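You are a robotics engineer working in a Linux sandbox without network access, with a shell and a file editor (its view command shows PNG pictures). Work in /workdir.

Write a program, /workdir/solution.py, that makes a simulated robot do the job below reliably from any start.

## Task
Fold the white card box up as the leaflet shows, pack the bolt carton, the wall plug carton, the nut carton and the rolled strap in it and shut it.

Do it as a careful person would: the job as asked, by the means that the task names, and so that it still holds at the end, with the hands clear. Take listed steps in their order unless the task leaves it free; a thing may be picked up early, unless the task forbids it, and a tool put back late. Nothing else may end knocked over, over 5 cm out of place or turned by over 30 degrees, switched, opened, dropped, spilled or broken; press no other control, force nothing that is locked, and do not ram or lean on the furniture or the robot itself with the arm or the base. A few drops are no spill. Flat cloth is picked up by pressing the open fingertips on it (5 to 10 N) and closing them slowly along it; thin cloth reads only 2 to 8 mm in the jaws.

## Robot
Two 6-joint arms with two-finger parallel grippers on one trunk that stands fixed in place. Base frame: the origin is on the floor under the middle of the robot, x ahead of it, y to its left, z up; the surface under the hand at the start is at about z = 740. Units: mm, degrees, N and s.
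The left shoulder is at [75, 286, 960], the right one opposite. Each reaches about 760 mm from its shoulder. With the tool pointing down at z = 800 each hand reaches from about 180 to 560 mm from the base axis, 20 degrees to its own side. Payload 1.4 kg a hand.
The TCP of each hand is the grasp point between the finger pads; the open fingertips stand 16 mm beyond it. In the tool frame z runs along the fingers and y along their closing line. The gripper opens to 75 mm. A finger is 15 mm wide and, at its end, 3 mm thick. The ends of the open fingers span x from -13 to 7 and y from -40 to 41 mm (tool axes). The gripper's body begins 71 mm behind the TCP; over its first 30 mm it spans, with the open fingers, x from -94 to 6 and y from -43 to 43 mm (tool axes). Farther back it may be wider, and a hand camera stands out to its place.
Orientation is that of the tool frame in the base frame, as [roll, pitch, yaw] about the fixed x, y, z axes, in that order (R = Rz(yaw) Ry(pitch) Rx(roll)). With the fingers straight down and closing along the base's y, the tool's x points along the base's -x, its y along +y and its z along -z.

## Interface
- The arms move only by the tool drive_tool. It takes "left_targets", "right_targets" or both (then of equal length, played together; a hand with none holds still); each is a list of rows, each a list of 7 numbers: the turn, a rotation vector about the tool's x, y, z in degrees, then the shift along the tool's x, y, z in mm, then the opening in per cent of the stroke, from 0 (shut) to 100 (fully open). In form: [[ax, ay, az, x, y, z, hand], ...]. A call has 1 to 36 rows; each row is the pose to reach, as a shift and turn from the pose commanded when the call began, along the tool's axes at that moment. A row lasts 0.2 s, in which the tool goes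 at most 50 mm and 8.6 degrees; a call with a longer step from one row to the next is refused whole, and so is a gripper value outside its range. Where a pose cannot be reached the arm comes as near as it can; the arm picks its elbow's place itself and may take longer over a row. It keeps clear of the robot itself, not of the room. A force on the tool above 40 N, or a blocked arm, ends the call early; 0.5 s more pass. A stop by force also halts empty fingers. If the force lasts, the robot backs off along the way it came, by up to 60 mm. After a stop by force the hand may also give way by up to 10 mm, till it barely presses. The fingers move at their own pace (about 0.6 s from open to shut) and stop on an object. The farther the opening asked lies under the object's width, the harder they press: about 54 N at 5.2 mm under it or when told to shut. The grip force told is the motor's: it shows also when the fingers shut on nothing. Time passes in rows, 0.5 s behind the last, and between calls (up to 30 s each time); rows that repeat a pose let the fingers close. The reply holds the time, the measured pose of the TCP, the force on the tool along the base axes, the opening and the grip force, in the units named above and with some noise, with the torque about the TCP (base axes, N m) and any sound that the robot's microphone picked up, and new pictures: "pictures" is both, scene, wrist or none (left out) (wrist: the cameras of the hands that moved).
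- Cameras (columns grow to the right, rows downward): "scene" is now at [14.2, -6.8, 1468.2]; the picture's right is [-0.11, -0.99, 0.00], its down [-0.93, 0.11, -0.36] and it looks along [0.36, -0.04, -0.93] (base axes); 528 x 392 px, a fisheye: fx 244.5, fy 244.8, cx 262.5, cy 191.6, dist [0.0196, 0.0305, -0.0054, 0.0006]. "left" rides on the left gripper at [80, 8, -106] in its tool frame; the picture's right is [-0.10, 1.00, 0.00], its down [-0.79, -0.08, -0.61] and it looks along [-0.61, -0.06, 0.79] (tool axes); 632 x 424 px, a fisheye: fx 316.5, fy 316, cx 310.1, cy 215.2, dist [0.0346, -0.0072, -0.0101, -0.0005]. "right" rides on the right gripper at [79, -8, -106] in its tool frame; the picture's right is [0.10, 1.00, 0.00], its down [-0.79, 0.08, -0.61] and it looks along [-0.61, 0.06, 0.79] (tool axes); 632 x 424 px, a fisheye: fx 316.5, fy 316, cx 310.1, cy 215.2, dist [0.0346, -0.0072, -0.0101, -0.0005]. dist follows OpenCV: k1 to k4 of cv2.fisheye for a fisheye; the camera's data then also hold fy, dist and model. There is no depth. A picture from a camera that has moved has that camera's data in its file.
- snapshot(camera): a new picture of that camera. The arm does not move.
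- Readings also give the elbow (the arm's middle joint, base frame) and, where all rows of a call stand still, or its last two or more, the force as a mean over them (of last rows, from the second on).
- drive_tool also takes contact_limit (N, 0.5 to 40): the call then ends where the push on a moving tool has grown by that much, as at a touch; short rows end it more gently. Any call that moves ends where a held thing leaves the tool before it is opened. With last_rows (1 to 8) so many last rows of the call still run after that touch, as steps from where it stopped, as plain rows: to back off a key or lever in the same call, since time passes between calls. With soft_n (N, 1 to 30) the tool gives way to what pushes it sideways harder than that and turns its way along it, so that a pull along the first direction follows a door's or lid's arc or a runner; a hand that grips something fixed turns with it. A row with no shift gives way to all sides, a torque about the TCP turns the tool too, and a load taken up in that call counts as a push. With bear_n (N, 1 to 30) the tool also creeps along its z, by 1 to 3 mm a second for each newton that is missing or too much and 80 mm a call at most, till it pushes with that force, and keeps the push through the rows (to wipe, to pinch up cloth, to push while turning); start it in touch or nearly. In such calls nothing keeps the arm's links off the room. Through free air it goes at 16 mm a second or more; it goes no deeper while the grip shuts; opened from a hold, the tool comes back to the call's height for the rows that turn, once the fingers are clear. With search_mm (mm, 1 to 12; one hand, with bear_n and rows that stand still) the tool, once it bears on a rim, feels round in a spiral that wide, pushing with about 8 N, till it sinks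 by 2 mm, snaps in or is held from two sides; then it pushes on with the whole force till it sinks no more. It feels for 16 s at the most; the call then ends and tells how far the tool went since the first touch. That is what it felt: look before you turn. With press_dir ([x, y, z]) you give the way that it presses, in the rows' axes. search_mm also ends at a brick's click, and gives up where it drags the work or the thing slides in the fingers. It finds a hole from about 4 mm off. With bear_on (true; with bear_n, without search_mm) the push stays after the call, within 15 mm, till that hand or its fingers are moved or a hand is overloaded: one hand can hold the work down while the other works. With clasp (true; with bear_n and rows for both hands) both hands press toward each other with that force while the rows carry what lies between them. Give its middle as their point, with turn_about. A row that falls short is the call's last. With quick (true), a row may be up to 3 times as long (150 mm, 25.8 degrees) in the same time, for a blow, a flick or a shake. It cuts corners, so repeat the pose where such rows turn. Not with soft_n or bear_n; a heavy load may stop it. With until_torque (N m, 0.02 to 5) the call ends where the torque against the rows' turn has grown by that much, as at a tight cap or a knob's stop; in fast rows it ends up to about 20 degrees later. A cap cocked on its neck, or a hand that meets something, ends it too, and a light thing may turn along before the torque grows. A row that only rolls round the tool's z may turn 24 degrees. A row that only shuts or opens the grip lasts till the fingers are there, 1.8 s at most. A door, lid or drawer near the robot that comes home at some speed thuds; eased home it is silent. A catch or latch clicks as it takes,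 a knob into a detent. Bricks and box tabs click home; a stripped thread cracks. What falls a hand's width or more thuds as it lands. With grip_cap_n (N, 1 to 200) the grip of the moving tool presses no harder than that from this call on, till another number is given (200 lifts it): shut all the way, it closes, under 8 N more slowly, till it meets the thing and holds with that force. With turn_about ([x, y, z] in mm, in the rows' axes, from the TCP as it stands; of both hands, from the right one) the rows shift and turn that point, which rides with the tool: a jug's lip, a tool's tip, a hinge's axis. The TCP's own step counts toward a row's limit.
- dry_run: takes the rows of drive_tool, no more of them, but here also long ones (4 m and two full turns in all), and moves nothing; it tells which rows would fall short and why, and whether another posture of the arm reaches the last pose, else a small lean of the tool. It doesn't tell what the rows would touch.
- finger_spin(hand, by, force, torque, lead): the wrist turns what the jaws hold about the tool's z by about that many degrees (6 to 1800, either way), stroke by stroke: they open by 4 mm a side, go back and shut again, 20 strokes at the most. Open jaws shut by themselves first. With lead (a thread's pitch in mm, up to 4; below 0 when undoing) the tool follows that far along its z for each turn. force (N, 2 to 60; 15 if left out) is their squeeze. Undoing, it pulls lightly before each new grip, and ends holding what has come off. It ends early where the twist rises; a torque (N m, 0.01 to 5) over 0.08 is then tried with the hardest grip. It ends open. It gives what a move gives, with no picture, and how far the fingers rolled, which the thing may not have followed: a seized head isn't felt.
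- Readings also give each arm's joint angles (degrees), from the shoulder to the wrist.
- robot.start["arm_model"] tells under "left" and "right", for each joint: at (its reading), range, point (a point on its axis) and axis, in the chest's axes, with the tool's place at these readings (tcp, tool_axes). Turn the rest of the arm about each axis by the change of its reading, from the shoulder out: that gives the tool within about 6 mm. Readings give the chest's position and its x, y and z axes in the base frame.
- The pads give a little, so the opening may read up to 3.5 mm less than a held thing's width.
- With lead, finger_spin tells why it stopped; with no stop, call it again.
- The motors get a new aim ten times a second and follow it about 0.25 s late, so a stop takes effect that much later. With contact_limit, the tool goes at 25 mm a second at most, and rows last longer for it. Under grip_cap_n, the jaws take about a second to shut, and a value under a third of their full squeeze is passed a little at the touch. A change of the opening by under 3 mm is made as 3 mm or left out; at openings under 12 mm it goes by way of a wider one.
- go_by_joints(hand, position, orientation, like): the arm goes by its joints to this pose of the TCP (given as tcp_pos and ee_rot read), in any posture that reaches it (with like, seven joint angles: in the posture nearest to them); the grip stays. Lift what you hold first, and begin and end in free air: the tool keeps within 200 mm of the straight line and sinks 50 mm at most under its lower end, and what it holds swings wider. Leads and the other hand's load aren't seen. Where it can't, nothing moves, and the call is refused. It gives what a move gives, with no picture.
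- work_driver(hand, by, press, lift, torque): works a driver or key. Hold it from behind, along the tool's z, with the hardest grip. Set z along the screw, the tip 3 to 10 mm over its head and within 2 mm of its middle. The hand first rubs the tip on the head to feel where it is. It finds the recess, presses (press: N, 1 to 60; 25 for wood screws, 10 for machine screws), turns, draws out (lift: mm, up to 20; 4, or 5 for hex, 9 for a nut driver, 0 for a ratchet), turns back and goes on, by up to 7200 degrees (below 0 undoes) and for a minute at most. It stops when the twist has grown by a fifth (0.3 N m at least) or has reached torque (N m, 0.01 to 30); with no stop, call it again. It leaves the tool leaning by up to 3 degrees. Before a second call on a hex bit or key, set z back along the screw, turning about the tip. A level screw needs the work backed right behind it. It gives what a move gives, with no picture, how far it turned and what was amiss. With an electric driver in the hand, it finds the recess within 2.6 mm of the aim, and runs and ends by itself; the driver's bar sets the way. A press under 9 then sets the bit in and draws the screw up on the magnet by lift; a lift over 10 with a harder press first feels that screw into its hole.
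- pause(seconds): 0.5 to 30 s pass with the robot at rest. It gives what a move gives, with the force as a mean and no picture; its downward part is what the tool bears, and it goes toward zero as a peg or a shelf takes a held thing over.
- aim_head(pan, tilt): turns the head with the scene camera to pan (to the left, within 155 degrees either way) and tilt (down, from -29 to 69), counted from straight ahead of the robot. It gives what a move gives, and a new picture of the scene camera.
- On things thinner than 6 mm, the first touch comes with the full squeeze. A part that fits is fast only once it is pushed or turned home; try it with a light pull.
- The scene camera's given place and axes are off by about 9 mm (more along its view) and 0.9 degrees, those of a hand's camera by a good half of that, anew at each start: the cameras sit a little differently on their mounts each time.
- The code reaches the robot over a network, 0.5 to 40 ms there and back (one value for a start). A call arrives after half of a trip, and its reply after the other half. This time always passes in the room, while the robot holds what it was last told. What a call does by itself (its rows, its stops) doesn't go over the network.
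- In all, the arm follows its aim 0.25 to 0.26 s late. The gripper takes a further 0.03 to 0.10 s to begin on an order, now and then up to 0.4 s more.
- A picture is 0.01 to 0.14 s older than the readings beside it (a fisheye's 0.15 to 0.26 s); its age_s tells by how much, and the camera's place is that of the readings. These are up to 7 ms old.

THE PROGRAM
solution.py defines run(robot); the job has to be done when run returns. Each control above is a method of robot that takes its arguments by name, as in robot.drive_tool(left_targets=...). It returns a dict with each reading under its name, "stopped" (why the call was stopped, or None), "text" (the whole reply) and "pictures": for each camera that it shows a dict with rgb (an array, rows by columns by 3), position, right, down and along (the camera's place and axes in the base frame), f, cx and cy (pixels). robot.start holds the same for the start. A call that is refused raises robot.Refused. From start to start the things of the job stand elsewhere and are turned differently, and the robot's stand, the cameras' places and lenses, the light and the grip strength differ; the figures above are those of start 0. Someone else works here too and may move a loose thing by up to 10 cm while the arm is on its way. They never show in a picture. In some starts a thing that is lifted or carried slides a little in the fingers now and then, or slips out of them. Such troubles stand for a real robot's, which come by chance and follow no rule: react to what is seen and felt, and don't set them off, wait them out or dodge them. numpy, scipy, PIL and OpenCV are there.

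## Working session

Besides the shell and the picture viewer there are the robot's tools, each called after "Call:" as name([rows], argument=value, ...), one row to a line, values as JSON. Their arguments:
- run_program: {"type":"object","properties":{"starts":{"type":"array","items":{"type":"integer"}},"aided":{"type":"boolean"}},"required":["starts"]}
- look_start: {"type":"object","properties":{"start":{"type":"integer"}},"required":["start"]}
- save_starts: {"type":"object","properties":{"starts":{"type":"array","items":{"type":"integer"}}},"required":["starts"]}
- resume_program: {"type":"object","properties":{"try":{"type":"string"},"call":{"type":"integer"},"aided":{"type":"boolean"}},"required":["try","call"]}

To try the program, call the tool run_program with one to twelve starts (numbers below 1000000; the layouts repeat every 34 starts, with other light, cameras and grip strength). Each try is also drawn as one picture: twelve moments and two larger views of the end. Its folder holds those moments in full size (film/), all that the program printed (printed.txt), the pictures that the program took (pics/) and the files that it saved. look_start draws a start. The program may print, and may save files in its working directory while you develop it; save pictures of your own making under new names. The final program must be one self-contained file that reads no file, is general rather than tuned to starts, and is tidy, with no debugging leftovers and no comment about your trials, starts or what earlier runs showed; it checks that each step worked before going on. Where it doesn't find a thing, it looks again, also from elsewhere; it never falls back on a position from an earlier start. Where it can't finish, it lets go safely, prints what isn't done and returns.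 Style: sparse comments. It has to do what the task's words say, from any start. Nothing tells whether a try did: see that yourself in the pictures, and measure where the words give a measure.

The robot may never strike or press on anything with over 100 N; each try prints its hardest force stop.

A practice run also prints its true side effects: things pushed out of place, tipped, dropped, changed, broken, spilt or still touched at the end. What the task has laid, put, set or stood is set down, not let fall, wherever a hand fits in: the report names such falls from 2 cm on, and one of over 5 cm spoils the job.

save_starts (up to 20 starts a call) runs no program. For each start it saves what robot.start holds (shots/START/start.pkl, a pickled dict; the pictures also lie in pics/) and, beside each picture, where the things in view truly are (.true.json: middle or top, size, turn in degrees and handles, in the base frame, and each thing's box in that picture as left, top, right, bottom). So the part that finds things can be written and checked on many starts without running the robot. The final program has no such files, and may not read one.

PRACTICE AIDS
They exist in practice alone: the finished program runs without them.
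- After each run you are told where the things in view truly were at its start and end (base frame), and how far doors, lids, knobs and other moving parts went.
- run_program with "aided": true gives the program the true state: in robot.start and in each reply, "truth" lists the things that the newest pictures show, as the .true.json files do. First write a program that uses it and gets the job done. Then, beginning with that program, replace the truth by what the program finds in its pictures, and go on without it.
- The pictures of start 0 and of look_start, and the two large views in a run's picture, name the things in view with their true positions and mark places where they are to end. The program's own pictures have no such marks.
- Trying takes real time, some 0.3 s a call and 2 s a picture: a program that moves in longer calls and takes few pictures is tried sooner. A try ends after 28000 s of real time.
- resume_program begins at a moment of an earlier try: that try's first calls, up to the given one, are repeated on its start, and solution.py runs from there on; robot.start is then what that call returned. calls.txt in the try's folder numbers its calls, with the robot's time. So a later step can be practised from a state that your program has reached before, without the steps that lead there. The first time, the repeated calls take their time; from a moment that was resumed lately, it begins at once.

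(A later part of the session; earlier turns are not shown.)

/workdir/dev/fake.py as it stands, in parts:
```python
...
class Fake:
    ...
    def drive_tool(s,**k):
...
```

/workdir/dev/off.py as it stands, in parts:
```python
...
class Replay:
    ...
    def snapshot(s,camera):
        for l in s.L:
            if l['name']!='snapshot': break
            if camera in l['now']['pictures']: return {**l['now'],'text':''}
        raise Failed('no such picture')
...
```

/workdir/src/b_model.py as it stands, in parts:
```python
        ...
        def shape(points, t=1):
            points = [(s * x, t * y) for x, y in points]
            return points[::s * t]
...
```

```bash
cd /workdir && sed -n 400,740p src/f_steps.py; cat dev/hooks.py
```

```text
# Back wall and lid

def take_wall(job, arm, u, lean):
    """Grips the front wall, to steer the box by it."""
    grasp = place([u, -73.3, 27], aim(lean, 0, 180))
    for _ in range(3):
        job.approach(arm, lambda: job.frame @ pose(48 * UP) @ grasp, 32, stray=2)
        arm.move(job.frame @ grasp, still=1)
        arm.grip(3)
        if 6 < arm.gap < 17:
            job.grasp = grasp
            return
        arm.grip(32)
        arm.lift(50)
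    raise Failed('the front wall could not be gripped')


def steer(job, arm, x=None, y=None, yaw=None, tilt=0):
    """Slides the gripped box over the bench, or tips it forward."""
    was = np.r_[job.belief['box'], job.belief['tilt']]
    goal = np.array([*(was[:3] if x is None else (x, y, yaw)), tilt])
    path = [pose([s[0], s[1], job.belief['bench']], rz(s[2])) @ turn(PIVOT, ACROSS, s[3]) @ job.grasp
            for s in np.linspace(was, goal, 6 if x is None else 14)]
    job.belief.reset('box', goal[:3], [3, 3, 1.5] if x is None else [6, 6, 3])
    job.belief.reset('tilt', tilt, 2 if tilt else 0.5)
    arm.move(path, force=-(1 if tilt else 2.5) * UP, still=2)


def let_go(job, arm):
    arm.grip(26)
    arm.lift(60)
    job.belief.reset('tilt', 0, 0.05)


def raise_back(job, arm, holder):
    """Tips the box so that the lid comes off the bench, reaches under it and sweeps it upright."""
    footing = job.belief.footing

    def at(back, lid):
        both = back + lid
        heading = np.interp(both, [40, 130], [-30, -88])
        R = footing[:3, :3] @ aim(np.interp(both, [40, 130], [56, 48]), heading, heading + 270)
        point = [np.interp(both, [60, 130], [-10, 15]), np.interp(both, [50, 70, 120], [292, 270, 220]), 0]
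        return touching(unfold(footing, dict(back=back, lid=lid, flap=2)), 'flap' if both < 70 else 'lid', point, R)
    start = max(20, job.angles['back'] - 8)
    if job.angles['back'] < 28:
        steer(job, holder, tilt=20)
    job.travel(arm, pose(footing[:3, :3] @ [-15, 55, 0]) @ at(start, 6), 0)
    arm.move(at(start, 6), still=1)
    steer(job, holder)
    arm.move([at(angle, 8) for angle in np.linspace(start, 89, 12)], step=20, still=2)
    job.wait(4)
    arm.move([at(*angles) for angles in ((75, 6), (65, 4), (55, 2), (44, 0), (33, 0))], still=1)
    job.belief.reset('back', 40, 5)
    arm.move(pose(footing[:3, :3] @ [-10, 50, 0]) @ arm.goal, still=2)


def fold_back(job):
    left, right = job.arms
    take_wall(job, left, 0, 0)
    steer(job, left, max(420, job.edge + 65), 190, 0)
    let_go(job, left)
    job.look('left', stray=3)
    job.travel(left, pose([330, 430, 900], aim(30, -40, 220)), 0)
    take_wall(job, right, -55, 40)

    def check():
        job.look('scene', 'left', 'right', stray=3, unknown={'back': (0, 45)}, loose={'lid': 2, 'flap': 2})
        return job.angles['back'] > 33
    job.insist('the back wall is not folded up', left, lambda _: raise_back(job, left, right), check, 3)
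    job.park(left)


def fold_wing(job, arm, s, wing, most=148):
    z = rz(-10 * s) @ -ALONG
    y = -s * unit(np.cross(z, ACROSS))
    grasp = place([s * 131, 232, CARD / 2], np.array([np.cross(y, z), y, z]).T)

    def at(angle, back=0):
        return unfold(job.frame, {**job.angles, wing: angle})[wing] @ grasp @ pose([0, 0, -back])
    job.approach(arm, lambda: at(job.angles[wing], 48), 60, loose={'back': 2, 'lid': 2, wing: 2})
    start = job.angles[wing]
    arm.move(at(start), still=1)
    arm.grip(0)
    arm.move([at(a) for a in np.linspace(start, most, 29)], still=2)
    job.wait(4)
    arm.move([at(a) for a in np.linspace(most, 88, 10)])
    arm.grip(30)
    arm.move(at(88, 55), still=2)


def fold_wings(job):
    left, right = job.arms
    steer(job, right, 400, 215, 60)
    steer(job, right, tilt=20)
    job.look('scene', 'right', loose={'back': 3, 'lid': 2})
    for s, wing in ((-1, 'near wing'), (1, 'far wing')):
        def check():
            job.look('left', 'scene', unknown={wing: (0, 90)}, loose={'back': 2, 'lid': 2, 'tilt': 1})
            return job.angles[wing] > 79
        job.insist(f'the {wing} is not folded in', left, lambda n: fold_wing(job, left, s, wing, 148 + 3 * n), check)
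    job.park(left)
    steer(job, right)


def bend_flap(job, arm):
    """Pinches the flap, and with it creases first the lid and then the flap itself."""
    z, names = rz(22) @ -ALONG, ('back', 'lid', 'flap')
    grasp = place([-10, 293, CARD / 2], np.array([np.cross(-UP, z), -UP, z]).T)

    def at(angles, back=0):
        return unfold(job.frame, dict(zip(names, angles)))['flap'] @ grasp @ pose([0, 0, -back])
    job.approach(arm, lambda: at([job.angles[n] for n in names], 42), 50, loose={'back': 2, 'lid': 2, 'flap': 2})
    now = [job.angles[n] for n in names]
    arm.move(at(now), still=1)
    arm.grip(0)
    for angles, seconds in (((32, 64, 10), 3), ((28, 24, 50), 0), ((25, 20, 105), 3), ((30, 26, 59), 0)):
        arm.move([at(between_them) for between_them in np.linspace(now, angles, 16)], still=1)
        now = angles
        if seconds:
            job.wait(seconds)
    arm.grip(30)
    arm.move(at(now, 50), still=2)


def fold_flap(job):
    left, right = job.arms
    steer(job, right, 425, 210, 28)
    job.look('scene', 'right', loose={'back': 3, 'lid': 2})

    def check():
        job.look('left', 'scene', unknown={'lid': (0, 28), 'flap': (0, 59)}, loose={'back': 6})
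        return job.angles['flap'] > 45
    job.insist('the flap is not folded in', left, lambda _: bend_flap(job, left), check, 3)
    job.park(left)


# Packing

def search_item(job, name):
    """Looks for an item from the head, first with the arm where it is, then with the arm out of the way."""
    for reach in (160, 420):
        at = job.items.get(name, job.board)[:3, 3]
        if job.spot(name, job.view('scene'), at, reach):
            return
        job.park(job.right)
    for lean, heading in ((10, 20), (25, 45), (30, 0)):
        job.travel(job.right, place([350, -120, 930], aim(lean, heading, 180 + heading)), STROKE)
        if job.spot(name, job.view('right'), at, 300):
            return
    raise Failed(f'the {name} is nowhere to be seen')


def grasp_options(job, name, grasp):
    """The margin and the pose of the easiest way to take an item."""
    turns = (0, 180) if len(ITEMS[name][0]) == 4 else range(0, 360, 30)
    poses = [job.items[name] @ pose(R=rz(angle)) @ grasp for angle in turns]
    return max(((ease(job.right, [pose(70 * UP) @ T, T]), T) for T in poses), key=lambda option: option[0])


def hover(job, name, target, opening):
    """Brings the right hand over an item and makes sure of where that lies."""
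    for _ in range(4):
        T = target()
        job.travel(job.right, T, opening)
        if not job.spot(name, job.view('right'), job.items[name][:3, 3], 130):
            search_item(job, name)
        elif np.linalg.norm(target()[:3, 3] - T[:3, 3]) < 15:
            return
    raise Failed(f'the {name} does not keep still')


def pull(job, name):
    """Draws an item that lies too far out toward the robot, by a fingertip on its top."""
    arm = job.right
    shoulder = arm.chain.point[0, :2]

    def on_top():
        p = job.items[name][:3, 3]
        lean, heading = np.interp(np.linalg.norm(p[:2] - shoulder), [520, 730], [15, 56]), azimuth(p[:2] - shoulder)
        return place(p + ITEM_HEIGHT * UP, aim(lean, heading, heading + 90))
    hover(job, name, lambda: pose(40 * UP) @ on_top(), 0)
    p = job.items[name][:3, 3]
    spots = apply(job.board, [(u, v, 0) for u in (-45, 0, 45) for v in range(-100, 101, 20)])
    cost = np.maximum(np.linalg.norm(spots[:, :2] - shoulder, axis=1), 450) + 0.3 * np.linalg.norm(spots - p, axis=1)
    way, T = (spots[cost.argmin()] - p) * [1, 1, 0], on_top()
    arm.move([T] * 3, force=np.outer([0.1, 0.5, 1], -8 * UP), step=8)
    job.items[name] = pose(way) @ job.items[name]
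    arm.move([T, pose(way) @ T], force=4 * unit(way + 1e-6) - 8 * UP, step=14, still=1)
    arm.move(arm.goal, force=-6 * UP)
    arm.lift(60)
    arm.grip(STROKE)
    if not job.spot(name, job.view('right'), job.items[name][:3, 3], 130):
        search_item(job, name)


def carry(job, name):
    arm, (_, width, slot) = job.right, ITEMS[name]

    def set_down(grasp):
        return job.frame @ pose([*slot, CARD]) @ grasp
    for lean in range(8, 46, 4):
        grasp = place([3, 0, 8], aim(lean, 0, 180))
        if ease(arm, [pose(80 * UP) @ set_down(grasp), set_down(grasp)]) > 10:
            break
    if grasp_options(job, name, grasp)[0] < 6:
        return pull(job, name)
    hover(job, name, lambda: pose(55 * UP) @ grasp_options(job, name, grasp)[1], min(STROKE, width + 34))
    T = grasp_options(job, name, grasp)[1]
    arm.move([pose(30 * UP) @ T, T], step=15, still=2)
    arm.grip(width - 6)
    if abs(arm.gap - width) > 5:
        arm.grip(STROKE)
        return arm.lift(70)
    over = pose(80 * UP) @ set_down(grasp)
    arm.move(pose((over[2, 3] - T[2, 3]) * UP) @ T, step=15, carrying=True)
    path = [arm.chain.fk(q)[0] for q in between(arm.aimed, arm.solve(over), 4)]
    for G in path:
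        G[2, 3] = over[2, 3]
    arm.move(path, still=2, carrying=True)
    job.items[name] = arm.goal @ inv(grasp)
    job.look('right', stray=2)
    arm.move([pose(60 * UP) @ set_down(grasp), set_down(grasp)], step=15, still=2, force=[0 * UP, -UP], carrying=True)
    job.items[name] = job.frame @ pose([*slot, CARD])
    arm.grip(width + 9)
    arm.lift(85)


def is_packed(job, name):
    """Whether the item lies on the box's floor, by what was last seen of it."""
    p = np.abs(apply(inv(job.frame) @ job.items[name], ITEMS[name][0])).max(0)
    return p[0] < 102 and p[1] < 76


def pack(job):
    arm = job.right
    steer(job, arm, *clear_of_board(job, [PANELS['floor'][3]], max(360, job.edge + 80), 90, 37))
    let_go(job, arm)
    job.look('right', 'scene', stray=3, loose={'back': 2, 'lid': 2})
    for name in ITEMS:
        search_item(job, name)
    for name in sorted(ITEMS, key=lambda n: np.linalg.norm(job.items[n][:2, 3] - arm.chain.point[0, :2])):
        def check():
            if not job.spot(name, job.view('right'), job.items[name][:3, 3], 130):
                search_item(job, name)
            return is_packed(job, name)
        job.insist(f'the {name} is not in the box', arm, lambda _: carry(job, name), check, 8)


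# Shutting

def close_lid(job):
    """The left hand brings the lid down while the right one first backs the box, then tucks the flap in."""
    left, right = job.arms
    frame, opening = job.frame, 62
    R, v, tip = frame[:3, :3], frame[:3, 1], np.array([0, -opening / 2, 16])

    def behind(back, lid, r):
        poses = unfold(job.frame, dict(back=back, lid=lid, flap=56))
        push = 110 / (r + 50 * (back < 88)) * (poses['lid'][:3, 2] - 0.4 * poses['lid'][:3, 1])
        return touching(poses, 'lid', [0, 129.9 + r, 0], R @ aim(52, -90, 180), opening, tip), opening, push

    def on_flap(lid, flap, force):
        T = touching(unfold(job.frame, dict(back=90, lid=lid, flap=flap)), 'flap', [0, 301, 0], R @ aim(46, 60, 150))
        return T, 0, force * unit(apply(job.frame, [0, 76.6, 55]) - apply(T, TIP))
    stop = job.at([0, -79, 36], aim(56, 60, 150))
    job.travel(right, pose(-20 * v) @ stop, 0)
    right.move(stop, force=1.5 * v, step=10, still=1)
    back, lid = job.angles['back'], job.angles['lid']
    low = max(58, lid + 3)
    plan = [behind(*state) for state in np.r_[np.linspace((back, lid, 70), (90, min(lid + 10, low), 52), 14),
                                              np.linspace((90, min(lid + 13, low), 51), (90, low, 43), 8)]]
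    job.travel(left, pose(30 * v) @ plan[0][0], opening)
    left.play(plan[:7], point=tip)
    right.move(stop, force=3.5 * v)
    left.play(plan[7:], point=tip, still=2)
    right.move([stop, pose(-45 * v) @ stop, pose(-45 * v + 85 * UP) @ stop], step=15, still=2)
    job.belief.reset('back', 89, 2)
    job.belief.reset('lid', low, 5)
    job.look('right', 'scene', stray=3, loose={'flap': 3})
    lid, flap = job.angles['lid'], job.angles['flap']
    plan = [on_flap(*state) for state in ((lid, flap, 0), (lid, flap + 6, 3), (lid, flap + 16, 5), (lid, 85, 7), (lid, 98, 7),
                                          (max(lid, 63), 112, 7), (max(lid, 67), 112, 7), (71, 110, 7), (75, 108, 7))]
    right.move(plan[0][0] @ pose([0, 0, -20]))
    right.play(plan, still=1)
    left.move(pose(-9 * UP) @ left.goal, force=left.push - 2 * UP, point=tip, still=1)
    right.move([right.goal, pose(-25 * v + 8 * UP) @ right.goal], step=8, still=1)
    path = [touching(unfold(job.frame, dict(back=90, lid=lid)), 'lid', [0, 250, 0], R @ aim(36, 60, 150))
            for lid in (66, 76, 83, 89, 89)]
    right.move([pose(55 * UP) @ right.goal] + path, force=np.outer([0, 0, 2, 4, 4, 5], -UP), step=14, still=2)
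    left.move([left.goal, left.goal @ pose([0, 0, -60])], point=tip)
    right.lift(90)


def shut(job):
    left, right = job.arms
    take_wall(job, right, -45, 36)
    steer(job, right, *clear_of_board(job, [PANELS['floor'][3]], max(410, job.edge + 65), 140, 15))
    let_go(job, right)
    job.look('right', 'scene', stray=3, loose={'back': 3, 'lid': 3, 'flap': 3})

    def check():
        job.belief.reset('back', 88, 3)
        job.look('right', 'scene', stray=3, unknown={'lid': (60, 90), 'flap': (58, 88)})
        return job.angles['lid'] > 85
    job.insist('the lid is not shut', right, lambda _: close_lid(job), check, 3)


STEPS = [(survey, 'finding the things'), (prepare, 'laying the blank ready'), (fold_sides, 'the sides'),
         (fold_ears, 'the ears'), (fold_front, 'the front wall'), (fold_back, 'the back wall'),
         (fold_wings, "the lid's wings"), (fold_flap, "the lid's flap"), (pack, 'packing'), (shut, 'shutting the lid')]


def withdraw(job):
    """Lets go of everything and takes both hands away."""
    for arm in job.arms:
        try:
            if arm.busy:
                job.back_off(arm)
            job.park(arm)
        except (Failed, job.robot.Refused) as trouble:
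            print(f'The {arm.h} arm stays where it is: {trouble}.')


def run(robot):
    job = Job(robot)
    for k, (step, _) in enumerate(STEPS):
        try:
            step(job)
        except (Failed, robot.Refused) as trouble:
            print(f'Stopped: {trouble}. Not done: ' + ', '.join(what for _, what in STEPS[k:]) + '.')
            break
    withdraw(job)


# ---- development hooks
import pickle, os, copy, time, traceback, sys
np.set_printoptions(suppress=True, linewidth=220, precision=1)
SHORT = {'left side': 'near side', 'right side': 'far side', 'left front ear': 'near front ear', 'right front ear': 'far front ear', 'left back ear': 'near back ear', 'right back ear': 'far back ear', 'front wall': 'wall', 'wall top': 'top', 'inner wall': 'inner', 'back wall': 'back', 'lid': 'lid', 'lid flap': 'flap', 'left lid wing': 'near wing', 'right lid wing': 'far wing'}
def abbr(k): return k if ' ' not in k else ''.join(w[0] for w in k.split())
WATCH = ''
class D: n = 0; log = []; out = None; truth = {}; box = None; things = {}; shown = {}; looks = []; marks = {}; fresh = set()
def note(*a):
    D.out.write(f'[{D.n}] ' + ' '.join(str(x) for x in a) + '\n'); D.out.flush()
def where(skip=2):
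    f, names = sys._getframe(skip), []
    while f and f.f_code.co_name not in ('run', 'dev_run'):
        if f.f_code.co_name not in ('<lambda>', 'insist', 'look', 'call', 'send', 'move', 'play', 'act') and not f.f_code.co_name.startswith('dev_'): names.append(f.f_code.co_name)
        f = f.f_back
    return '<'.join(names[:3])
def freeze(job):
    s = {k: v for k, v in job.__dict__.items() if k not in ('robot', 'arms', 'left', 'right', 'views', 'belief', 'now')}
    s['now'] = {k: v for k, v in job.now.items() if k not in ('pictures', 'truth')}
    return copy.deepcopy((s, job.belief.x, job.belief.P, [{k: v for k, v in a.__dict__.items() if k not in ('job', 'chain')} for a in job.arms], D.truth, D.box, D.things))
def thaw(state, robot):
    s, x, P, arms, D.truth, D.box, D.things = copy.deepcopy(state)
    class R: start = s['now']
    job = Job(R); job.robot = robot; job.__dict__.update(s); job.belief.x, job.belief.P = x, P
    for a, d in zip(job.arms, arms): a.__dict__.update(d)
    return job
_call, _look, _spot, _rows, _travel, _send = Job.call, Job.look, Job.spot, Arm.rows, Job.travel, Arm.send
def dev_call(job, control, **k):
    r = _call(job, control, **k); D.n += 1
    for t in r.get('truth', []) if r.get('pictures') else []:
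        if 'now' in t: D.truth[SHORT.get(t['name'][15:], t['name'])] = t['now']; D.fresh.add(SHORT.get(t['name'][15:]))
        elif t['name'] == 'white card box':
            G = pose(t['centre'], rz(t['yaw']) @ rx(t['tilt'])) @ pose([0, 0, -1.5]) @ inv(turn(PIVOT, ACROSS, t['tilt'])); D.box = np.array([*G[:2, 3], t['yaw'], t['tilt']])
        else: D.things[t['name']] = t
    for l in r['text'].split('\n'):
        if 'out of reach' in l or l.startswith(('heard', 'stopped')): note('  !!', where(), l[:150])
    if r.get('stopped') == 'stopped by force': note('  !!', where(), 'late stop', r.get('stops so far'))
    D.log.append(dict(n=D.n, name=control, at=where(), now={k: v for k, v in r.items() if k not in ('text',)}, cmd={a.h: a.cmd for a in job.arms}, want={a.h: a.goal for a in job.arms}, tool={a.h: a.tool for a in job.arms}, push={a.h: a.push for a in job.arms}, frame=job.frame, opening={a.h: a.opening for a in job.arms}))
    if WATCH and control == 'drive_tool' and where().split('<')[0] == WATCH.split(':')[0]:
        for c in WATCH.split(':')[1:]: dev_call(job, 'snapshot', camera=c)
    return r
def dev_look(job, *cams, **k):
    state, n0 = freeze(job), D.n; D.fresh = set(); t = time.time()
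    _look(job, *cams, **k)
    D.looks.append(dict(n0=n0, n=D.n, state=state, cams=cams, args=k, after=freeze(job), at=where()))
    report(job, ''.join(v.name[0] for v in job.views))
def report(job, cams):
    b = job.belief; q = b.judge(job.views); est = np.r_[b['box'], b['tilt']]; bits = []
    for name in NAMES[1:]:
        tr = D.truth.get(name) if name in D.fresh else None
        if abs(b[name] - D.shown.get(name, 0)) > 2.5 or tr is not None and abs(tr - b[name]) > 4:
            bits.append(f'{abbr(name)}={b[name]:.0f}' + (f'({tr:.0f})' + '*' * int(abs(tr - b[name]) > 6) if tr is not None else '')); D.shown[name] = b[name]
    note(where(3), cams, 'q %.0f %.2f' % q, est.round().astype(int), 'err', (est - D.box) if D.box is not None else '', *bits)
def dev_spot(job, name, view, at, reach):
    ok = _spot(job, name, view, at, reach); t = D.things.get(name); T = job.items.get(name)
    note(where(), 'spot', name, view.name, ok and T[:3, 3].round(), ok and t and ('err', T[:3, 3] + 11 * UP - t['centre'], round((yaw_of(T) - t['yaw'] + 90) % 180 - 90), 'tilt', t.get('tilt')))
    return ok
def dev_rows(arm, *a):
    rows = _rows(arm, *a); worst = np.full(5, 999.); other = arm.other.beads(); q = arm.readings; blocks = arm.job.blocks(); held = [b for n, b in zip([0] * (len(blocks) - len(arm.job.items)) + list(arm.job.items), blocks) if not n or not any(k in where() for k in ('carry', 'pull', 'shut'))]
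    for G, gap in rows[::2] + rows[-1:]:
        q, _ = arm.chain.ik(G, q); balls = arm_beads(arm.chain, q + arm.zero, gap)
        worst = np.minimum(worst, [q[2], bead_gap(balls, other), min((q - arm.chain.lo).min(), (arm.chain.hi - q).min()), plate_gap(balls), block_gap(balls, held)])
    if (worst < [30, 15, 1, 4, 3]).any(): note('  LOW elbow/gap/limit/plate/block', where(), arm.h, worst, q)
    return rows
Job.call, Job.look, Job.spot, Arm.rows = dev_call, dev_look, dev_spot, dev_rows
def save():
    pickle.dump(D.marks, open('state.pkl', 'wb')); pickle.dump((D.log, D.looks), open('log.pkl', 'wb'))
def run(robot):
    D.out = open('notes.txt', 'w'); first = 0; D.n, D.log, D.looks, D.truth, D.box, D.things, D.shown, D.marks = 0, [], [], {}, None, {}, {}, {}
    names = [s.__name__ for s, _ in STEPS]
    if RESUME:
        D.marks = pickle.load(open(f'/workdir/runs/{RESUME[0]}/state.pkl', 'rb')); first = names.index(RESUME[1])
        D.n, state = D.marks[RESUME[1]]; job = thaw(state, robot); D.marks = {k: v for k, v in D.marks.items() if k in names[:first]}
    else: job = Job(robot)
    for step, _ in STEPS[first:]:
        D.marks[step.__name__] = D.n, freeze(job); note('==', step.__name__, 'clock', job.now['clock'])
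        if step.__name__ == UNTIL: break
        try: step(job)
        except Exception as e:
            note('FAILED', repr(e), '' if isinstance(e, Failed) else traceback.format_exc()); print('FAILED in', step.__name__, repr(e)); break
    else: print('all steps done'); note('DONE')
    save()
    if not UNTIL: withdraw(job)
```

```bash
cd /workdir && ls runs/059*/ runs/059*/film | head -40; ls runs/059*/pics | head -60; cat dev/lg.py; cat dev/pv.py; cat dev/off.py
```

```text
runs/059_start0/:
calls.txt
film
film.png
log.pkl
notes.txt
pics
printed.txt
solution.py
state.pkl

runs/059_start0/film:
00_299s.png
01_356s.png
02_401s.png
03_475s.png
04_562s.png
05_662s.png
06_720s.png
07_735s.png
08_742s.png
09_747s.png
10_753s.png
11_768s.png
381_right.json
381_right.png
383_right.json
383_right.png
389_right.json
389_right.png
390_scene.json
390_scene.png
393_scene.json
393_scene.png
394_right.json
394_right.png
398_scene.json
398_scene.png
399_right.json
399_right.png
401_scene.json
401_scene.png
402_right.json
402_right.png
404_scene.json
404_scene.png
405_right.json
405_right.png
407_scene.json
407_scene.png
408_right.json
408_right.png
409_right.json
409_right.png
410_scene.json
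410_scene.png
412_scene.json
412_scene.png
413_right.json
413_right.png
415_scene.json
415_scene.png
416_right.json
416_right.png
418_scene.json
418_scene.png
419_right.json
419_right.png
421_scene.json
421_scene.png
422_right.json
422_right.png
424_scene.json
424_scene.png
425_right.json
425_right.png
427_scene.json
427_scene.png
428_right.json
428_right.png
430_right.json
430_right.png
431_scene.json
431_scene.png
"""lg.py run from to : per-call listing"""
import sys,glob,pickle,numpy as np
sys.path.insert(0,'/workdir')
exec(open('/workdir/src/a_base.py').read())
np.set_printoptions(suppress=True,linewidth=200,precision=0)
d=glob.glob(f'/workdir/runs/{sys.argv[1]}*')[0]; L,K=pickle.load(open(d+'/log.pkl','rb'))
S={'left side':'ns','right side':'fs','left front ear':'nfe','right front ear':'ffe','left back ear':'nbe','right back ear':'fbe','front wall':'wall','wall top':'top','inner wall':'inner','back wall':'back','lid':'lid','lid flap':'flap','left lid wing':'nw','right lid wing':'fw'}
keys=sys.argv[5].split(',') if len(sys.argv)>5 else S.values()
hs=[h for h in HANDS if h[0] in (sys.argv[4] if len(sys.argv)>4 else 'lr')]
f=lambda v:' '.join('%.0f'%x for x in v)
for l in L:
    if not int(sys.argv[2])<=l['n']<=int(sys.argv[3]): continue
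    r=l['now']; out=[l['n'],l['name'][:5],l['at'][:26]]
    if 'left_tcp_pos' in r:
        F=inv(l['frame'])
        for h in hs: out.append(f"{h[0]}: at[{f(apply(F@l['tool'][h],[0,0,16]))}] err[{f(F[:3,:3]@(l['tool'][h][:3,3]-l['want'][h][:3,3]))}] F[{f(F[:3,:3]@r[h+'_wrist_force'])}] gap {r[h+'_opening']:.1f}")
    if r.get('pictures'): out+=list(r['pictures'])+[f"{S[t['name'][15:]]}={t['now']:.0f}" for t in r.get('truth',[]) if 'now' in t and S.get(t['name'][15:]) in keys]
    if r.get('heard'): out.append(r['heard'])
    if r.get('stopped'): out.append(r['stopped'][:50])
    print(*out)
"""pv.py run calls... : pictures of those calls with the belief of the following look drawn in"""
import sys
exec(open('/workdir/dev/vt2.py').read())
d=glob.glob(f'/workdir/runs/{sys.argv[1]}*')[0]; L,K=pickle.load(open(d+'/log.pkl','rb')); ims=[]
for a in sys.argv[2:]:
    n=int(a.rstrip('r')); l=next(l for l in L if l['n']>=n and l['now'].get('pictures')); cam,pic=list(l['now']['pictures'].items())[0]
    k=next((k for k in K if k['n0']<l['n']<=k['n']),None)
    if k and not a.endswith('r'):
        s,x,P,arms=k['after'][:4]; b=B0(); b.now=s['now']; b.arms=[Arm(b,h) for h in HANDS]
        for u,w in zip(b.arms,arms): u.__dict__.update(w)
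        bel=Belief(); bel.x,bel.P=x,P; ims.append(draw(make_view(b,bel,cam,pic),bel,1.0,f"{l['n']} {l['at']}"))
    else:
        im=pic['rgb'][...,::-1]
        if cam=='scene':
            c=Camera(pic); o=np.clip(c.project(l['frame'][:3,3])-[105,70],0,[317,250]).astype(int); im=cv2.resize(im[o[1]:o[1]+141,o[0]:o[0]+210],None,fx=3,fy=3,interpolation=cv2.INTER_CUBIC)
        else: im=im[::-1,::-1]
        im=im.copy(); cv2.putText(im,f"{l['n']} {l['at']}",(3,14),0,0.5,(0,0,255),1); ims.append(im)
montage(ims,2 if len(ims) in (2,4) else 3)
"""offline replay helpers for the new logs"""
import sys,glob,pickle,time,numpy as np
sys.path.insert(0,'/workdir')
exec(''.join(open(f).read() for f in sorted(glob.glob('/workdir/src/?_*.py')))+open('/workdir/dev/hooks.py').read())
_v=open('/workdir/dev/vt2.py').read(); exec(_v[_v.index('def truth'):_v.index('def make_view')]+_v[_v.index('def draw'):_v.index('def old_logs')])
D.out=sys.stdout
def load(run):
    return pickle.load(open(glob.glob(f'/workdir/runs/{run}*')[0]+'/log.pkl','rb'))
class Replay:
    """serves logged pictures from call n on"""
    class Refused(Exception): pass
    def __init__(s,L,n): s.L=[l for l in L if l['n']>n]
    def snapshot(s,camera):
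        for l in s.L:
            if l['name']!='snapshot': break
            if camera in l['now']['pictures']: return {**l['now'],'text':''}
        raise Failed('no such picture')
def job_at(L,K,n):
    """job as of just before the picture of call n"""
    k=next((k for k in K if k['n0']<n<=k['n']),None)
    if k: job=thaw(k['state'],Replay(L,k['n0'])); D.n=k['n0']; return job,k
    k=[k for k in K if k['n']<n][-1]; job=thaw(k['after'],Replay(L,n-1)); D.n=n-1
    for l in L:
        if k['n']<l['n']<n: job.now.update(l['now']); last=l
    for a in job.arms:
        if not last['push'][a.h].any(): a.resync()
    return job,None
```

```bash
cd /workdir && python3 dev/lg.py 059 334 384 lr back,lid,flap | tail -50; echo; python3 dev/lg.py 058 334 360 lr back,lid,flap | head -30
```

```text
334 drive travel<approach<take_wall l: at[205 395 164] err[0 -1 -3] F[-0 0 0] gap 36.0 r: at[-46 -75 75] err[-1 -1 -0] F[4 1 -1] gap 31.8
335 snaps view<approach<take_wall right back=32
336 drive take_wall<shut l: at[202 394 164] err[0 -1 -3] F[-0 -0 1] gap 36.0 r: at[-49 -76 24] err[-4 -3 -3] F[-1 -1 1] gap 31.8
337 drive grip<take_wall<shut l: at[202 394 164] err[0 -1 -3] F[-1 -0 0] gap 36.0 r: at[-48 -75 24] err[-3 -1 -3] F[-1 0 4] gap 9.0
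338 drive steer<shut l: at[-24 402 164] err[1 -0 -3] F[1 -0 0] gap 36.0 r: at[-48 -74 25] err[-3 -1 -2] F[-5 -3 4] gap 9.0
339 drive grip<let_go<shut l: at[-24 402 164] err[1 -1 -3] F[-0 0 0] gap 36.0 r: at[-48 -74 23] err[-3 -1 -3] F[-2 -1 1] gap 26.0
340 drive lift<let_go<shut l: at[-24 402 164] err[1 -1 -3] F[-0 1 -0] gap 36.0 r: at[-43 -71 89] err[2 2 2] F[-0 -1 -2] gap 26.0
341 snaps view<shut right back=32
342 snaps view<shut scene back=32
343 drive travel<close_lid<shut l: at[-5 403 164] err[1 -1 -3] F[1 -1 0] gap 36.0 r: at[-2 -100 31] err[-2 -1 -5] F[0 -1 2] gap 0.0
344 drive close_lid<shut l: at[-5 403 164] err[1 -1 -3] F[-0 1 0] gap 36.0 r: at[-0 -79 35] err[-0 -0 -1] F[-1 -2 1] gap 0.0
345 snaps close_lid<shut scene back=32
346 snaps close_lid<shut right back=32
347 drive travel<close_lid<shut l: at[-0 214 58] err[-0 -1 -1] F[0 1 1] gap 62.0 r: at[-0 -79 34] err[-0 0 -2] F[-1 -2 1] gap 0.0
348 go_by anchor<travel<close_lid l: at[-1 214 58] err[-1 -1 -2] F[-0 -0 1] gap 62.0 r: at[-0 -79 34] err[-0 0 -2] F[-1 -1 1] gap 0.0
349 drive close_lid<shut l: at[-3 131 82] err[-3 1 -2] F[2 1 -0] gap 62.0 r: at[-0 -79 34] err[-0 0 -2] F[-0 -1 1] gap 0.0
350 snaps close_lid<shut scene lid=30 back=60
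351 snaps close_lid<shut right lid=30 back=60
352 drive close_lid<shut l: at[-2 130 82] err[-2 1 -1] F[1 1 -1] gap 62.0 r: at[0 -79 34] err[0 0 -2] F[0 -3 0] gap 0.0
353 snaps close_lid<shut scene lid=30 back=60
354 snaps close_lid<shut right lid=30 back=60
355 drive close_lid<shut l: at[-4 62 51] err[-4 2 -3] F[-1 5 6] gap 62.4 r: at[-0 -78 34] err[-0 1 -2] F[-0 -3 1] gap 0.0
356 snaps close_lid<shut scene back=90 lid=61 flap=57
357 snaps close_lid<shut right back=90 lid=61 flap=57
358 drive close_lid<shut l: at[-4 62 51] err[-4 2 -3] F[-2 4 4] gap 62.4 r: at[2 -125 123] err[2 -1 2] F[1 1 -3] gap 0.0
359 snaps close_lid<shut scene back=90 lid=61 flap=57
360 snaps close_lid<shut right back=90 lid=61 flap=57
361 snaps view<close_lid<shut right back=90 lid=61 flap=57
362 snaps view<close_lid<shut scene back=90 lid=61 flap=57
363 drive close_lid<shut l: at[-5 58 51] err[-4 2 -3] F[-1 2 4] gap 62.4 r: at[-4 -84 130] err[3 3 5] F[-1 0 0] gap 0.0
364 snaps close_lid<shut scene back=90 flap=57 lid=61
365 snaps close_lid<shut right back=90 flap=57 lid=61
366 drive close_lid<shut l: at[-4 60 48] err[-3 3 -5] F[-0 3 2] gap 62.2 r: at[-7 -60 63] err[-6 6 -0] F[-1 -3 2] gap 0.0
367 snaps close_lid<shut scene flap=110 back=86 lid=71
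368 snaps close_lid<shut right flap=110 back=86 lid=71
369 drive close_lid<shut l: at[-5 59 44] err[-4 2 -0] F[1 6 10] gap 62.8 r: at[-6 -61 64] err[-5 5 0] F[-1 -3 1] gap 0.0
370 snaps close_lid<shut scene flap=110 back=86 lid=75
371 snaps close_lid<shut right flap=110 back=86 lid=75
372 drive close_lid<shut l: at[-4 59 43] err[-4 2 -2] F[0 3 6] gap 62.4 r: at[1 -92 70] err[1 -1 -1] F[3 1 -2] gap 0.0
373 snaps close_lid<shut scene back=86 flap=93 lid=78
374 snaps close_lid<shut right back=86 flap=93 lid=78
375 drive close_lid<shut l: at[-3 60 38] err[-2 3 -6] F[0 -0 2] gap 62.0 r: at[-4 -45 54] err[-4 -1 -6] F[-0 1 4] gap 0.0
376 snaps close_lid<shut scene back=89 flap=87 lid=93
377 snaps close_lid<shut right back=89 flap=87 lid=93
378 drive close_lid<shut l: at[6 103 82] err[7 -1 1] F[-0 -1 -2] gap 62.0 r: at[-4 -45 52] err[-4 -1 -7] F[-0 -0 4] gap 0.0
379 snaps close_lid<shut scene flap=87 lid=93 back=89
380 snaps close_lid<shut right flap=87 lid=93 back=89
381 drive lift<close_lid<shut l: at[2 104 84] err[2 -0 3] F[2 1 -2] gap 62.0 r: at[2 -43 152] err[2 1 3] F[-0 -0 -2] gap 0.0
382 snaps view<check<shut right back=89 lid=93 flap=87
383 snaps view<check<shut scene back=89 lid=93 flap=87

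334 drive travel<approach<take_wall l: at[205 395 163] err[-0 -0 -3] F[-1 -0 -0] gap 36.0 r: at[-47 -74 75] err[-2 -1 -0] F[2 1 -2] gap 31.6
335 snaps view<approach<take_wall right back=32
336 drive take_wall<shut l: at[204 394 163] err[-0 -0 -3] F[1 0 1] gap 36.0 r: at[-48 -74 23] err[-3 -1 -3] F[1 -0 1] gap 31.6
337 drive grip<take_wall<shut l: at[204 394 163] err[-0 -0 -3] F[1 -0 -0] gap 36.0 r: at[-47 -74 24] err[-2 -1 -3] F[-1 1 5] gap 9.0
338 drive steer<shut l: at[-25 402 164] err[-0 -0 -3] F[0 -0 0] gap 36.0 r: at[-46 -73 26] err[-1 -0 -1] F[-3 -2 4] gap 8.8
339 drive grip<let_go<shut l: at[-25 402 164] err[-0 -0 -3] F[-0 -0 -1] gap 36.0 r: at[-48 -74 24] err[-3 -1 -3] F[-1 -1 0] gap 25.8
340 drive lift<let_go<shut l: at[-25 402 164] err[-0 -0 -3] F[-0 1 1] gap 36.0 r: at[-43 -71 89] err[2 2 2] F[1 -0 -1] gap 25.8
341 snaps view<shut right back=32 flap=57
342 snaps view<shut scene back=32 flap=57
343 drive travel<close_lid<shut l: at[-9 401 164] err[-0 -0 -3] F[-1 1 -0] gap 36.0 r: at[-1 -100 32] err[-1 -1 -4] F[0 -0 1] gap 0.0
344 drive close_lid<shut l: at[-9 401 164] err[-0 -0 -3] F[1 -1 0] gap 36.0 r: at[0 -78 36] err[0 1 -0] F[-2 -2 1] gap 0.0
345 drive travel<close_lid<shut l: at[-2 215 58] err[-2 0 -2] F[-1 -1 1] gap 62.0 r: at[1 -79 35] err[1 0 -1] F[-1 -2 1] gap 0.0
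346 go_by anchor<travel<close_lid l: at[-2 214 58] err[-2 -0 -2] F[0 -0 0] gap 62.0 r: at[1 -79 35] err[1 0 -1] F[-2 -2 2] gap 0.0
347 drive close_lid<shut l: at[-3 131 82] err[-3 1 -1] F[2 1 -1] gap 62.0 r: at[1 -79 35] err[1 0 -1] F[-1 -2 1] gap 0.0
348 drive close_lid<shut l: at[-3 130 83] err[-3 0 -1] F[1 0 -2] gap 62.0 r: at[0 -78 35] err[0 1 -1] F[1 -2 -0] gap 0.0
349 drive close_lid<shut l: at[-4 62 52] err[-4 3 -2] F[-1 5 7] gap 62.4 r: at[-0 -78 35] err[-0 1 -1] F[0 -2 -0] gap 0.0
350 drive close_lid<shut l: at[-4 62 51] err[-4 2 -3] F[-1 4 5] gap 62.4 r: at[2 -125 122] err[2 -1 1] F[-1 1 -2] gap 0.0
351 snaps view<close_lid<shut right back=90 lid=61 flap=57
352 snaps view<close_lid<shut scene back=90 lid=61 flap=57
353 drive close_lid<shut l: at[-5 58 51] err[-4 2 -3] F[-1 2 5] gap 62.4 r: at[-6 -86 128] err[1 2 2] F[-1 -0 1] gap 0.0
354 drive close_lid<shut l: at[-5 59 49] err[-4 3 -5] F[-3 4 4] gap 62.2 r: at[-7 -61 63] err[-6 5 -1] F[-0 -2 0] gap 0.0
355 drive close_lid<shut l: at[-6 57 47] err[-5 1 2] F[0 7 13] gap 63.2 r: at[-6 -62 61] err[-6 4 -2] F[-2 -4 1] gap 0.0
356 drive close_lid<shut l: at[-5 57 45] err[-4 1 -0] F[-1 3 8] gap 62.6 r: at[-0 -93 69] err[-0 -2 -2] F[3 1 -2] gap 0.0
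357 drive close_lid<shut l: at[-4 56 43] err[-3 0 -2] F[1 0 4] gap 62.2 r: at[-3 -54 46] err[-3 -10 -13] F[1 -2 3] gap 0.0
358 drive close_lid<shut l: at[1 103 83] err[2 -0 1] F[-0 0 -1] gap 62.0 r: at[-3 -54 46] err[-3 -10 -14] F[0 -2 3] gap 0.0
359 drive lift<close_lid<shut l: at[0 103 84] err[1 -0 3] F[-1 -0 -0] gap 62.0 r: at[2 -44 152] err[2 -0 2] F[-0 0 -1] gap 0.0
360 snaps view<check<shut right lid=44 back=59 flap=67
```

```bash
cd /workdir && python3 dev/pv.py 059 365r 368r 371r 374r 373r 377r
```

```text
(no output)
```

View /workdir/pics/m.png

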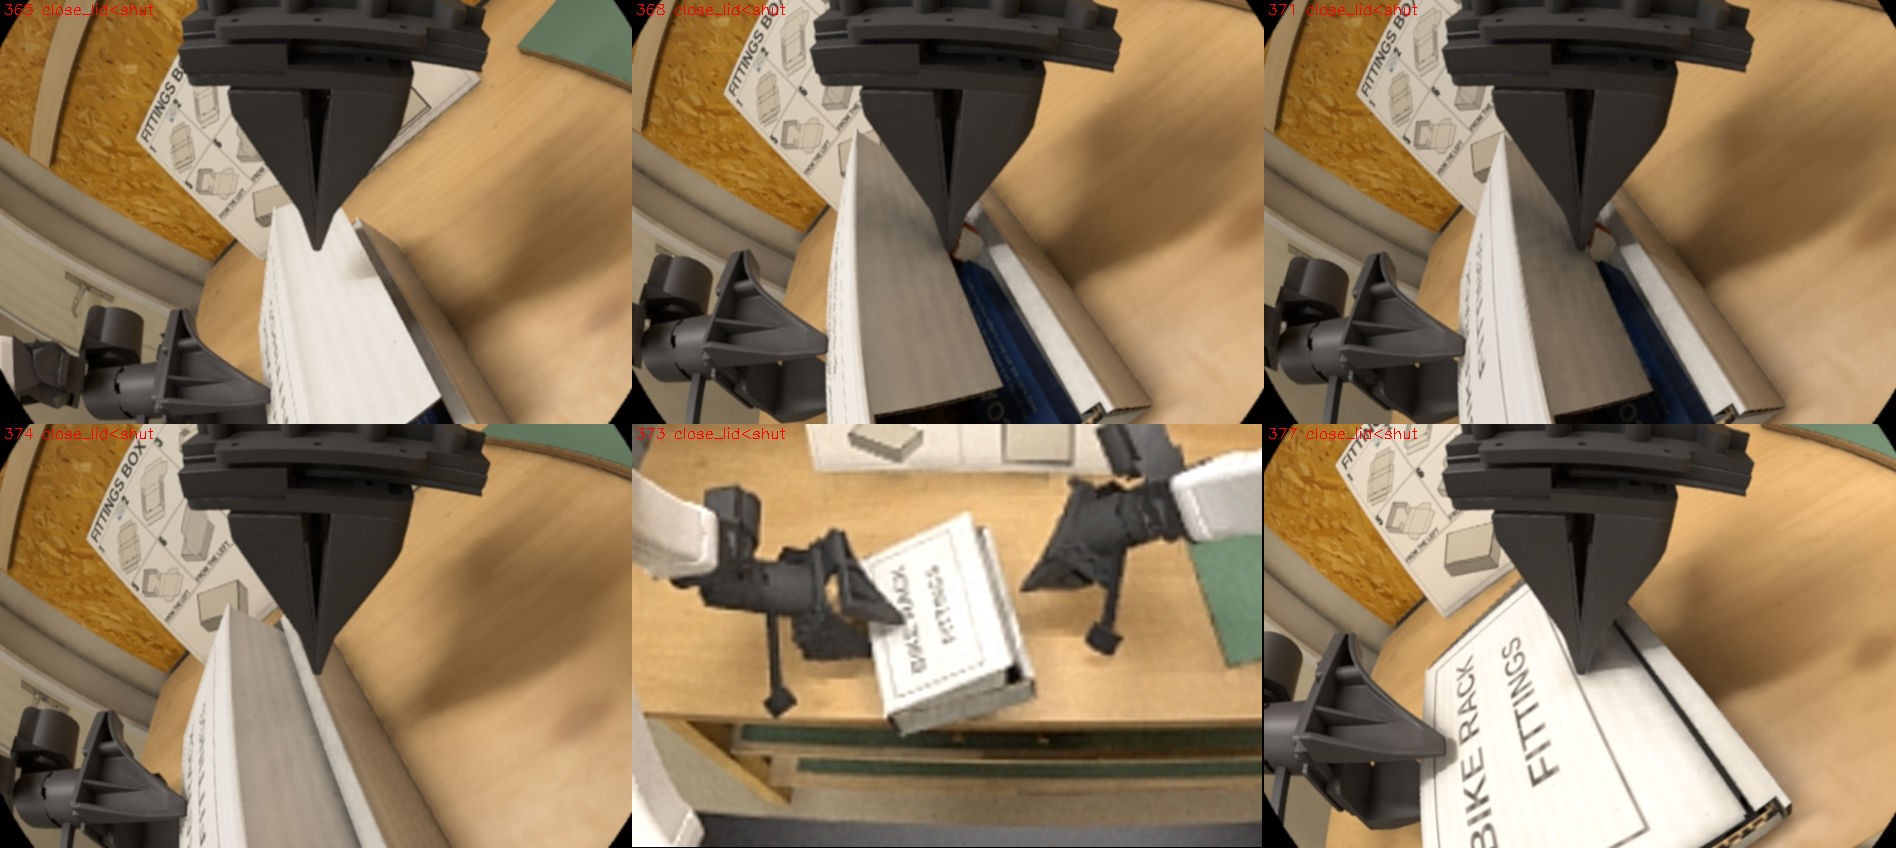

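```bash
cd /workdir && cat > solution.py <<'E'
def run(robot):
    for c in ('right','scene','left'):
        r = robot.snapshot(camera=c)
    print([(t['name'][15:], round(t['now'])) for t in r['truth'] if 'now' in t])
    r = robot.snapshot(camera='right')
    print([(t['name'][15:], round(t['now'])) for t in r['truth'] if 'now' in t])
E
sed -n 355,362p runs/058_start0/calls.txt | cut -c1-150
```

```text
355 743.9 s drive_tool
356 745.7 s drive_tool
357 749.7 s drive_tool
358 751.0 s drive_tool
359 752.8 s drive_tool
360 752.8 s snapshot
361 752.8 s snapshot
362 760.0 s drive_tool
```

Call:
resume_program(try="058_start0", call=357, aided=true)

```text
start 0: the program ran to its end; ended at 753 s after 4 calls; force stops 0; side effects: fittings box lid is still touched; picture: runs/060_start0/film.png
truly, at the start (base frame, mm): white card box middle [452.0, 74.0, 741.0], turned -4.0 degrees; bolt carton middle [624.0, -226.0, 763.0], turned -79.0 degrees; white card box inside top [453.0, 76.0, 743.0], turned -4.0 degrees; wall plug carton middle [557.0, -260.0, 763.0], turned -79.0 degrees; nut carton middle [476.0, -225.0, 763.0], turned -79.0 degrees; rolled strap middle [431.0, -311.0, 763.0], turned -79.0 degrees; white card box left side middle [325.0, 84.0, 741.0], turned to 0.0 degrees (shut 90.0, open 0.0); white card box left front ear middle [318.0, -19.0, 741.0], turned to -0.0 degrees (shut 90.0, open 0.0); white card box left back ear middle [332.0, 186.0, 741.0], turned to 0.0 degrees (shut 90.0, open 0.0); wax tin middle [420.0, -415.0, 761.0], turned -90.0 degrees; white card box inner wall middle [441.0, -88.0, 741.0], turned to -0.0 degrees (shut 90.0, open 0.0); fittings board middle [522.0, -247.0, 746.0], turned -79.0 degrees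; white card box wall top middle [443.0, -58.0, 741.0], turned to -0.0 degrees (shut 90.0, open 0.0); white card box front wall middle [445.0, -29.0, 741.0], turned to -0.0 degrees (shut 90.0, open 0.0); wax pad middle [380.0, -488.0, 750.0], turned -90.0 degrees; white card box back wall middle [460.0, 178.0, 741.0], turned to -0.0 degrees (shut 90.0, open 0.0)
truly, at the end (base frame, mm): white card box middle [409.0, 141.0, 741.0], turned 16.0 degrees; white card box back wall middle [388.0, 215.0, 768.0], turned to 88.9 degrees (shut 90.0, open 0.0); white card box wall top middle [429.0, 70.0, 795.0], turned to 87.0 degrees (shut 90.0, open 0.0); white card box inner wall middle [428.0, 74.0, 769.0], turned to 92.2 degrees (shut 90.0, open 0.0); white card box lid flap middle [427.0, 78.0, 766.0], turned to 86.2 degrees (shut 90.0, open 0.0); white card box front wall middle [430.0, 67.0, 768.0], turned to 89.5 degrees (shut 90.0, open 0.0); white card box lid middle [407.0, 147.0, 791.0], turned to 93.8 degrees (shut 90.0, open 0.0); white card box left front ear middle [360.0, 50.0, 768.0], turned to 89.6 degrees (shut 90.0, open 0.0); white card box left back ear middle [319.0, 191.0, 768.0], turned to 89.8 degrees (shut 90.0, open 0.0); white card box left lid wing middle [314.0, 117.0, 771.0], turned to 88.0 degrees (shut 90.0, open 0.0); white card box left side middle [311.0, 113.0, 768.0], turned to 89.6 degrees (shut 90.0, open 0.0); white card box right side middle [507.0, 169.0, 768.0], turned to 89.6 degrees (shut 90.0, open 0.0); fittings box leaflet middle [728.0, 136.0, 883.0], turned -92.0 degrees; fittings board middle [522.0, -247.0, 746.0], turned -79.0 degrees; carrying bar middle [437.0, 110.0, 366.0], turned -90.0 degrees
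truly, parts that move: white card box left side turns from 90 (shut) to 0 (open) degrees: 0 at the start, 0 to 89.6 on the way, 89.6 at the end; white card box left front ear turns from 90 (shut) to 0 (open) degrees: -0 at the start, -0 to 89.6 on the way, 89.6 at the end; white card box left back ear turns from 90 (shut) to 0 (open) degrees: 0 at the start, 0 to 90 on the way, 89.8 at the end; white card box inner wall turns from 90 (shut) to 0 (open) degrees: -0 at the start, -0 to 92.6 on the way, 92.2 at the end; white card box wall top turns from 90 (shut) to 0 (open) degrees: -0 at the start, -0 to 87.9 on the way, 87 at the end; white card box front wall turns from 90 (shut) to 0 (open) degrees: -0 at the start, -0 to 89.8 on the way, 89.5 at the end; white card box back wall turns from 90 (shut) to 0 (open) degrees: -0 at the start, -0 to 90.5 on the way, 88.9 at the end; white card box right side turns from 90 (shut) to 0 (open) degrees: 89.1 at the start, 89.1 to 89.6 on the way, 89.6 at the end
[('back wall', 89), ('wall top', 87), ('inner wall', 92), ('lid flap', 86), ('front wall', 90), ('lid', 94), ('left front ear', 90), ('left back ear', 90), ('left lid wing', 88), ('left side', 90), ('right side', 90)]
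[('back wall', 89), ('wall top', 87), ('inner wall', 92), ('lid flap', 86), ('front wall', 90), ('lid', 94), ('left front ear', 90), ('left back ear', 90), ('left lid wing', 88), ('left side', 90), ('right side', 90)]
```

```bash
cd /workdir && ls runs/060_start0/pics | head; python3 -c "
import cv2,glob,numpy as np
fs=sorted(glob.glob('runs/060_start0/pics/*.png'))[-4:-1]
ims=[cv2.imread(f) for f in fs]
ims=[i[::-1,::-1] if i.shape[0]==424 else cv2.resize(i[130:271,150:360],(632,424),interpolation=cv2.INTER_CUBIC) for i in ims]
cv2.imwrite('pics/m.png',np.hstack(ims))"
```

```text
409_right.json
409_right.png
410_scene.json
410_scene.png
411_left.json
411_left.png
412_right.json
412_right.png
```

View /workdir/pics/m.png

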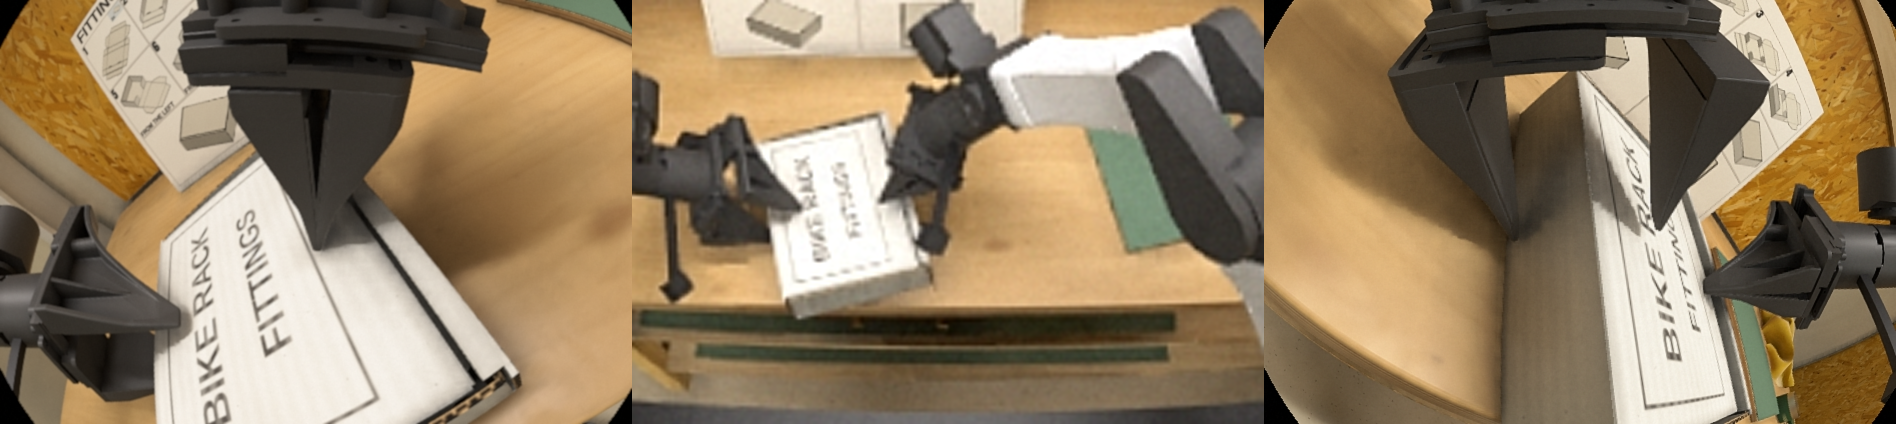

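```bash
cd /workdir && cat > solution.py <<'E'
import numpy as np
from scipy.spatial.transform import Rotation as Rot
def run(robot):
    def show(tag, r0):
        r = robot.snapshot(camera='right')
        print(tag, r0.get('clock'), np.round(r0.get('right_tcp_pos')), np.round(r0.get('right_wrist_force')), r0.get('heard'), [(t['name'][15:], round(t['now'],1)) for t in r['truth'] if 'now' in t and t['name'][15:] in ('lid','back wall','lid flap')])
    r = robot.drive_tool(left_targets=[[0,0,0,0,0,-30,83],[0,0,0,0,0,-60,83]]); show('left off', r)
    R = Rot.from_euler('xyz', r['right_ee_rot'], degrees=True).as_matrix()
    for d in (5,5,5,5,10,10,20,30):
        r = robot.drive_tool(right_targets=[[0,0,0,*(R.T@[0,0,d]),0]]); show(d, r)
    for i in range(4):
        r = robot.pause(seconds=5); show('wait', r)
E
```

```text
(no output)
```

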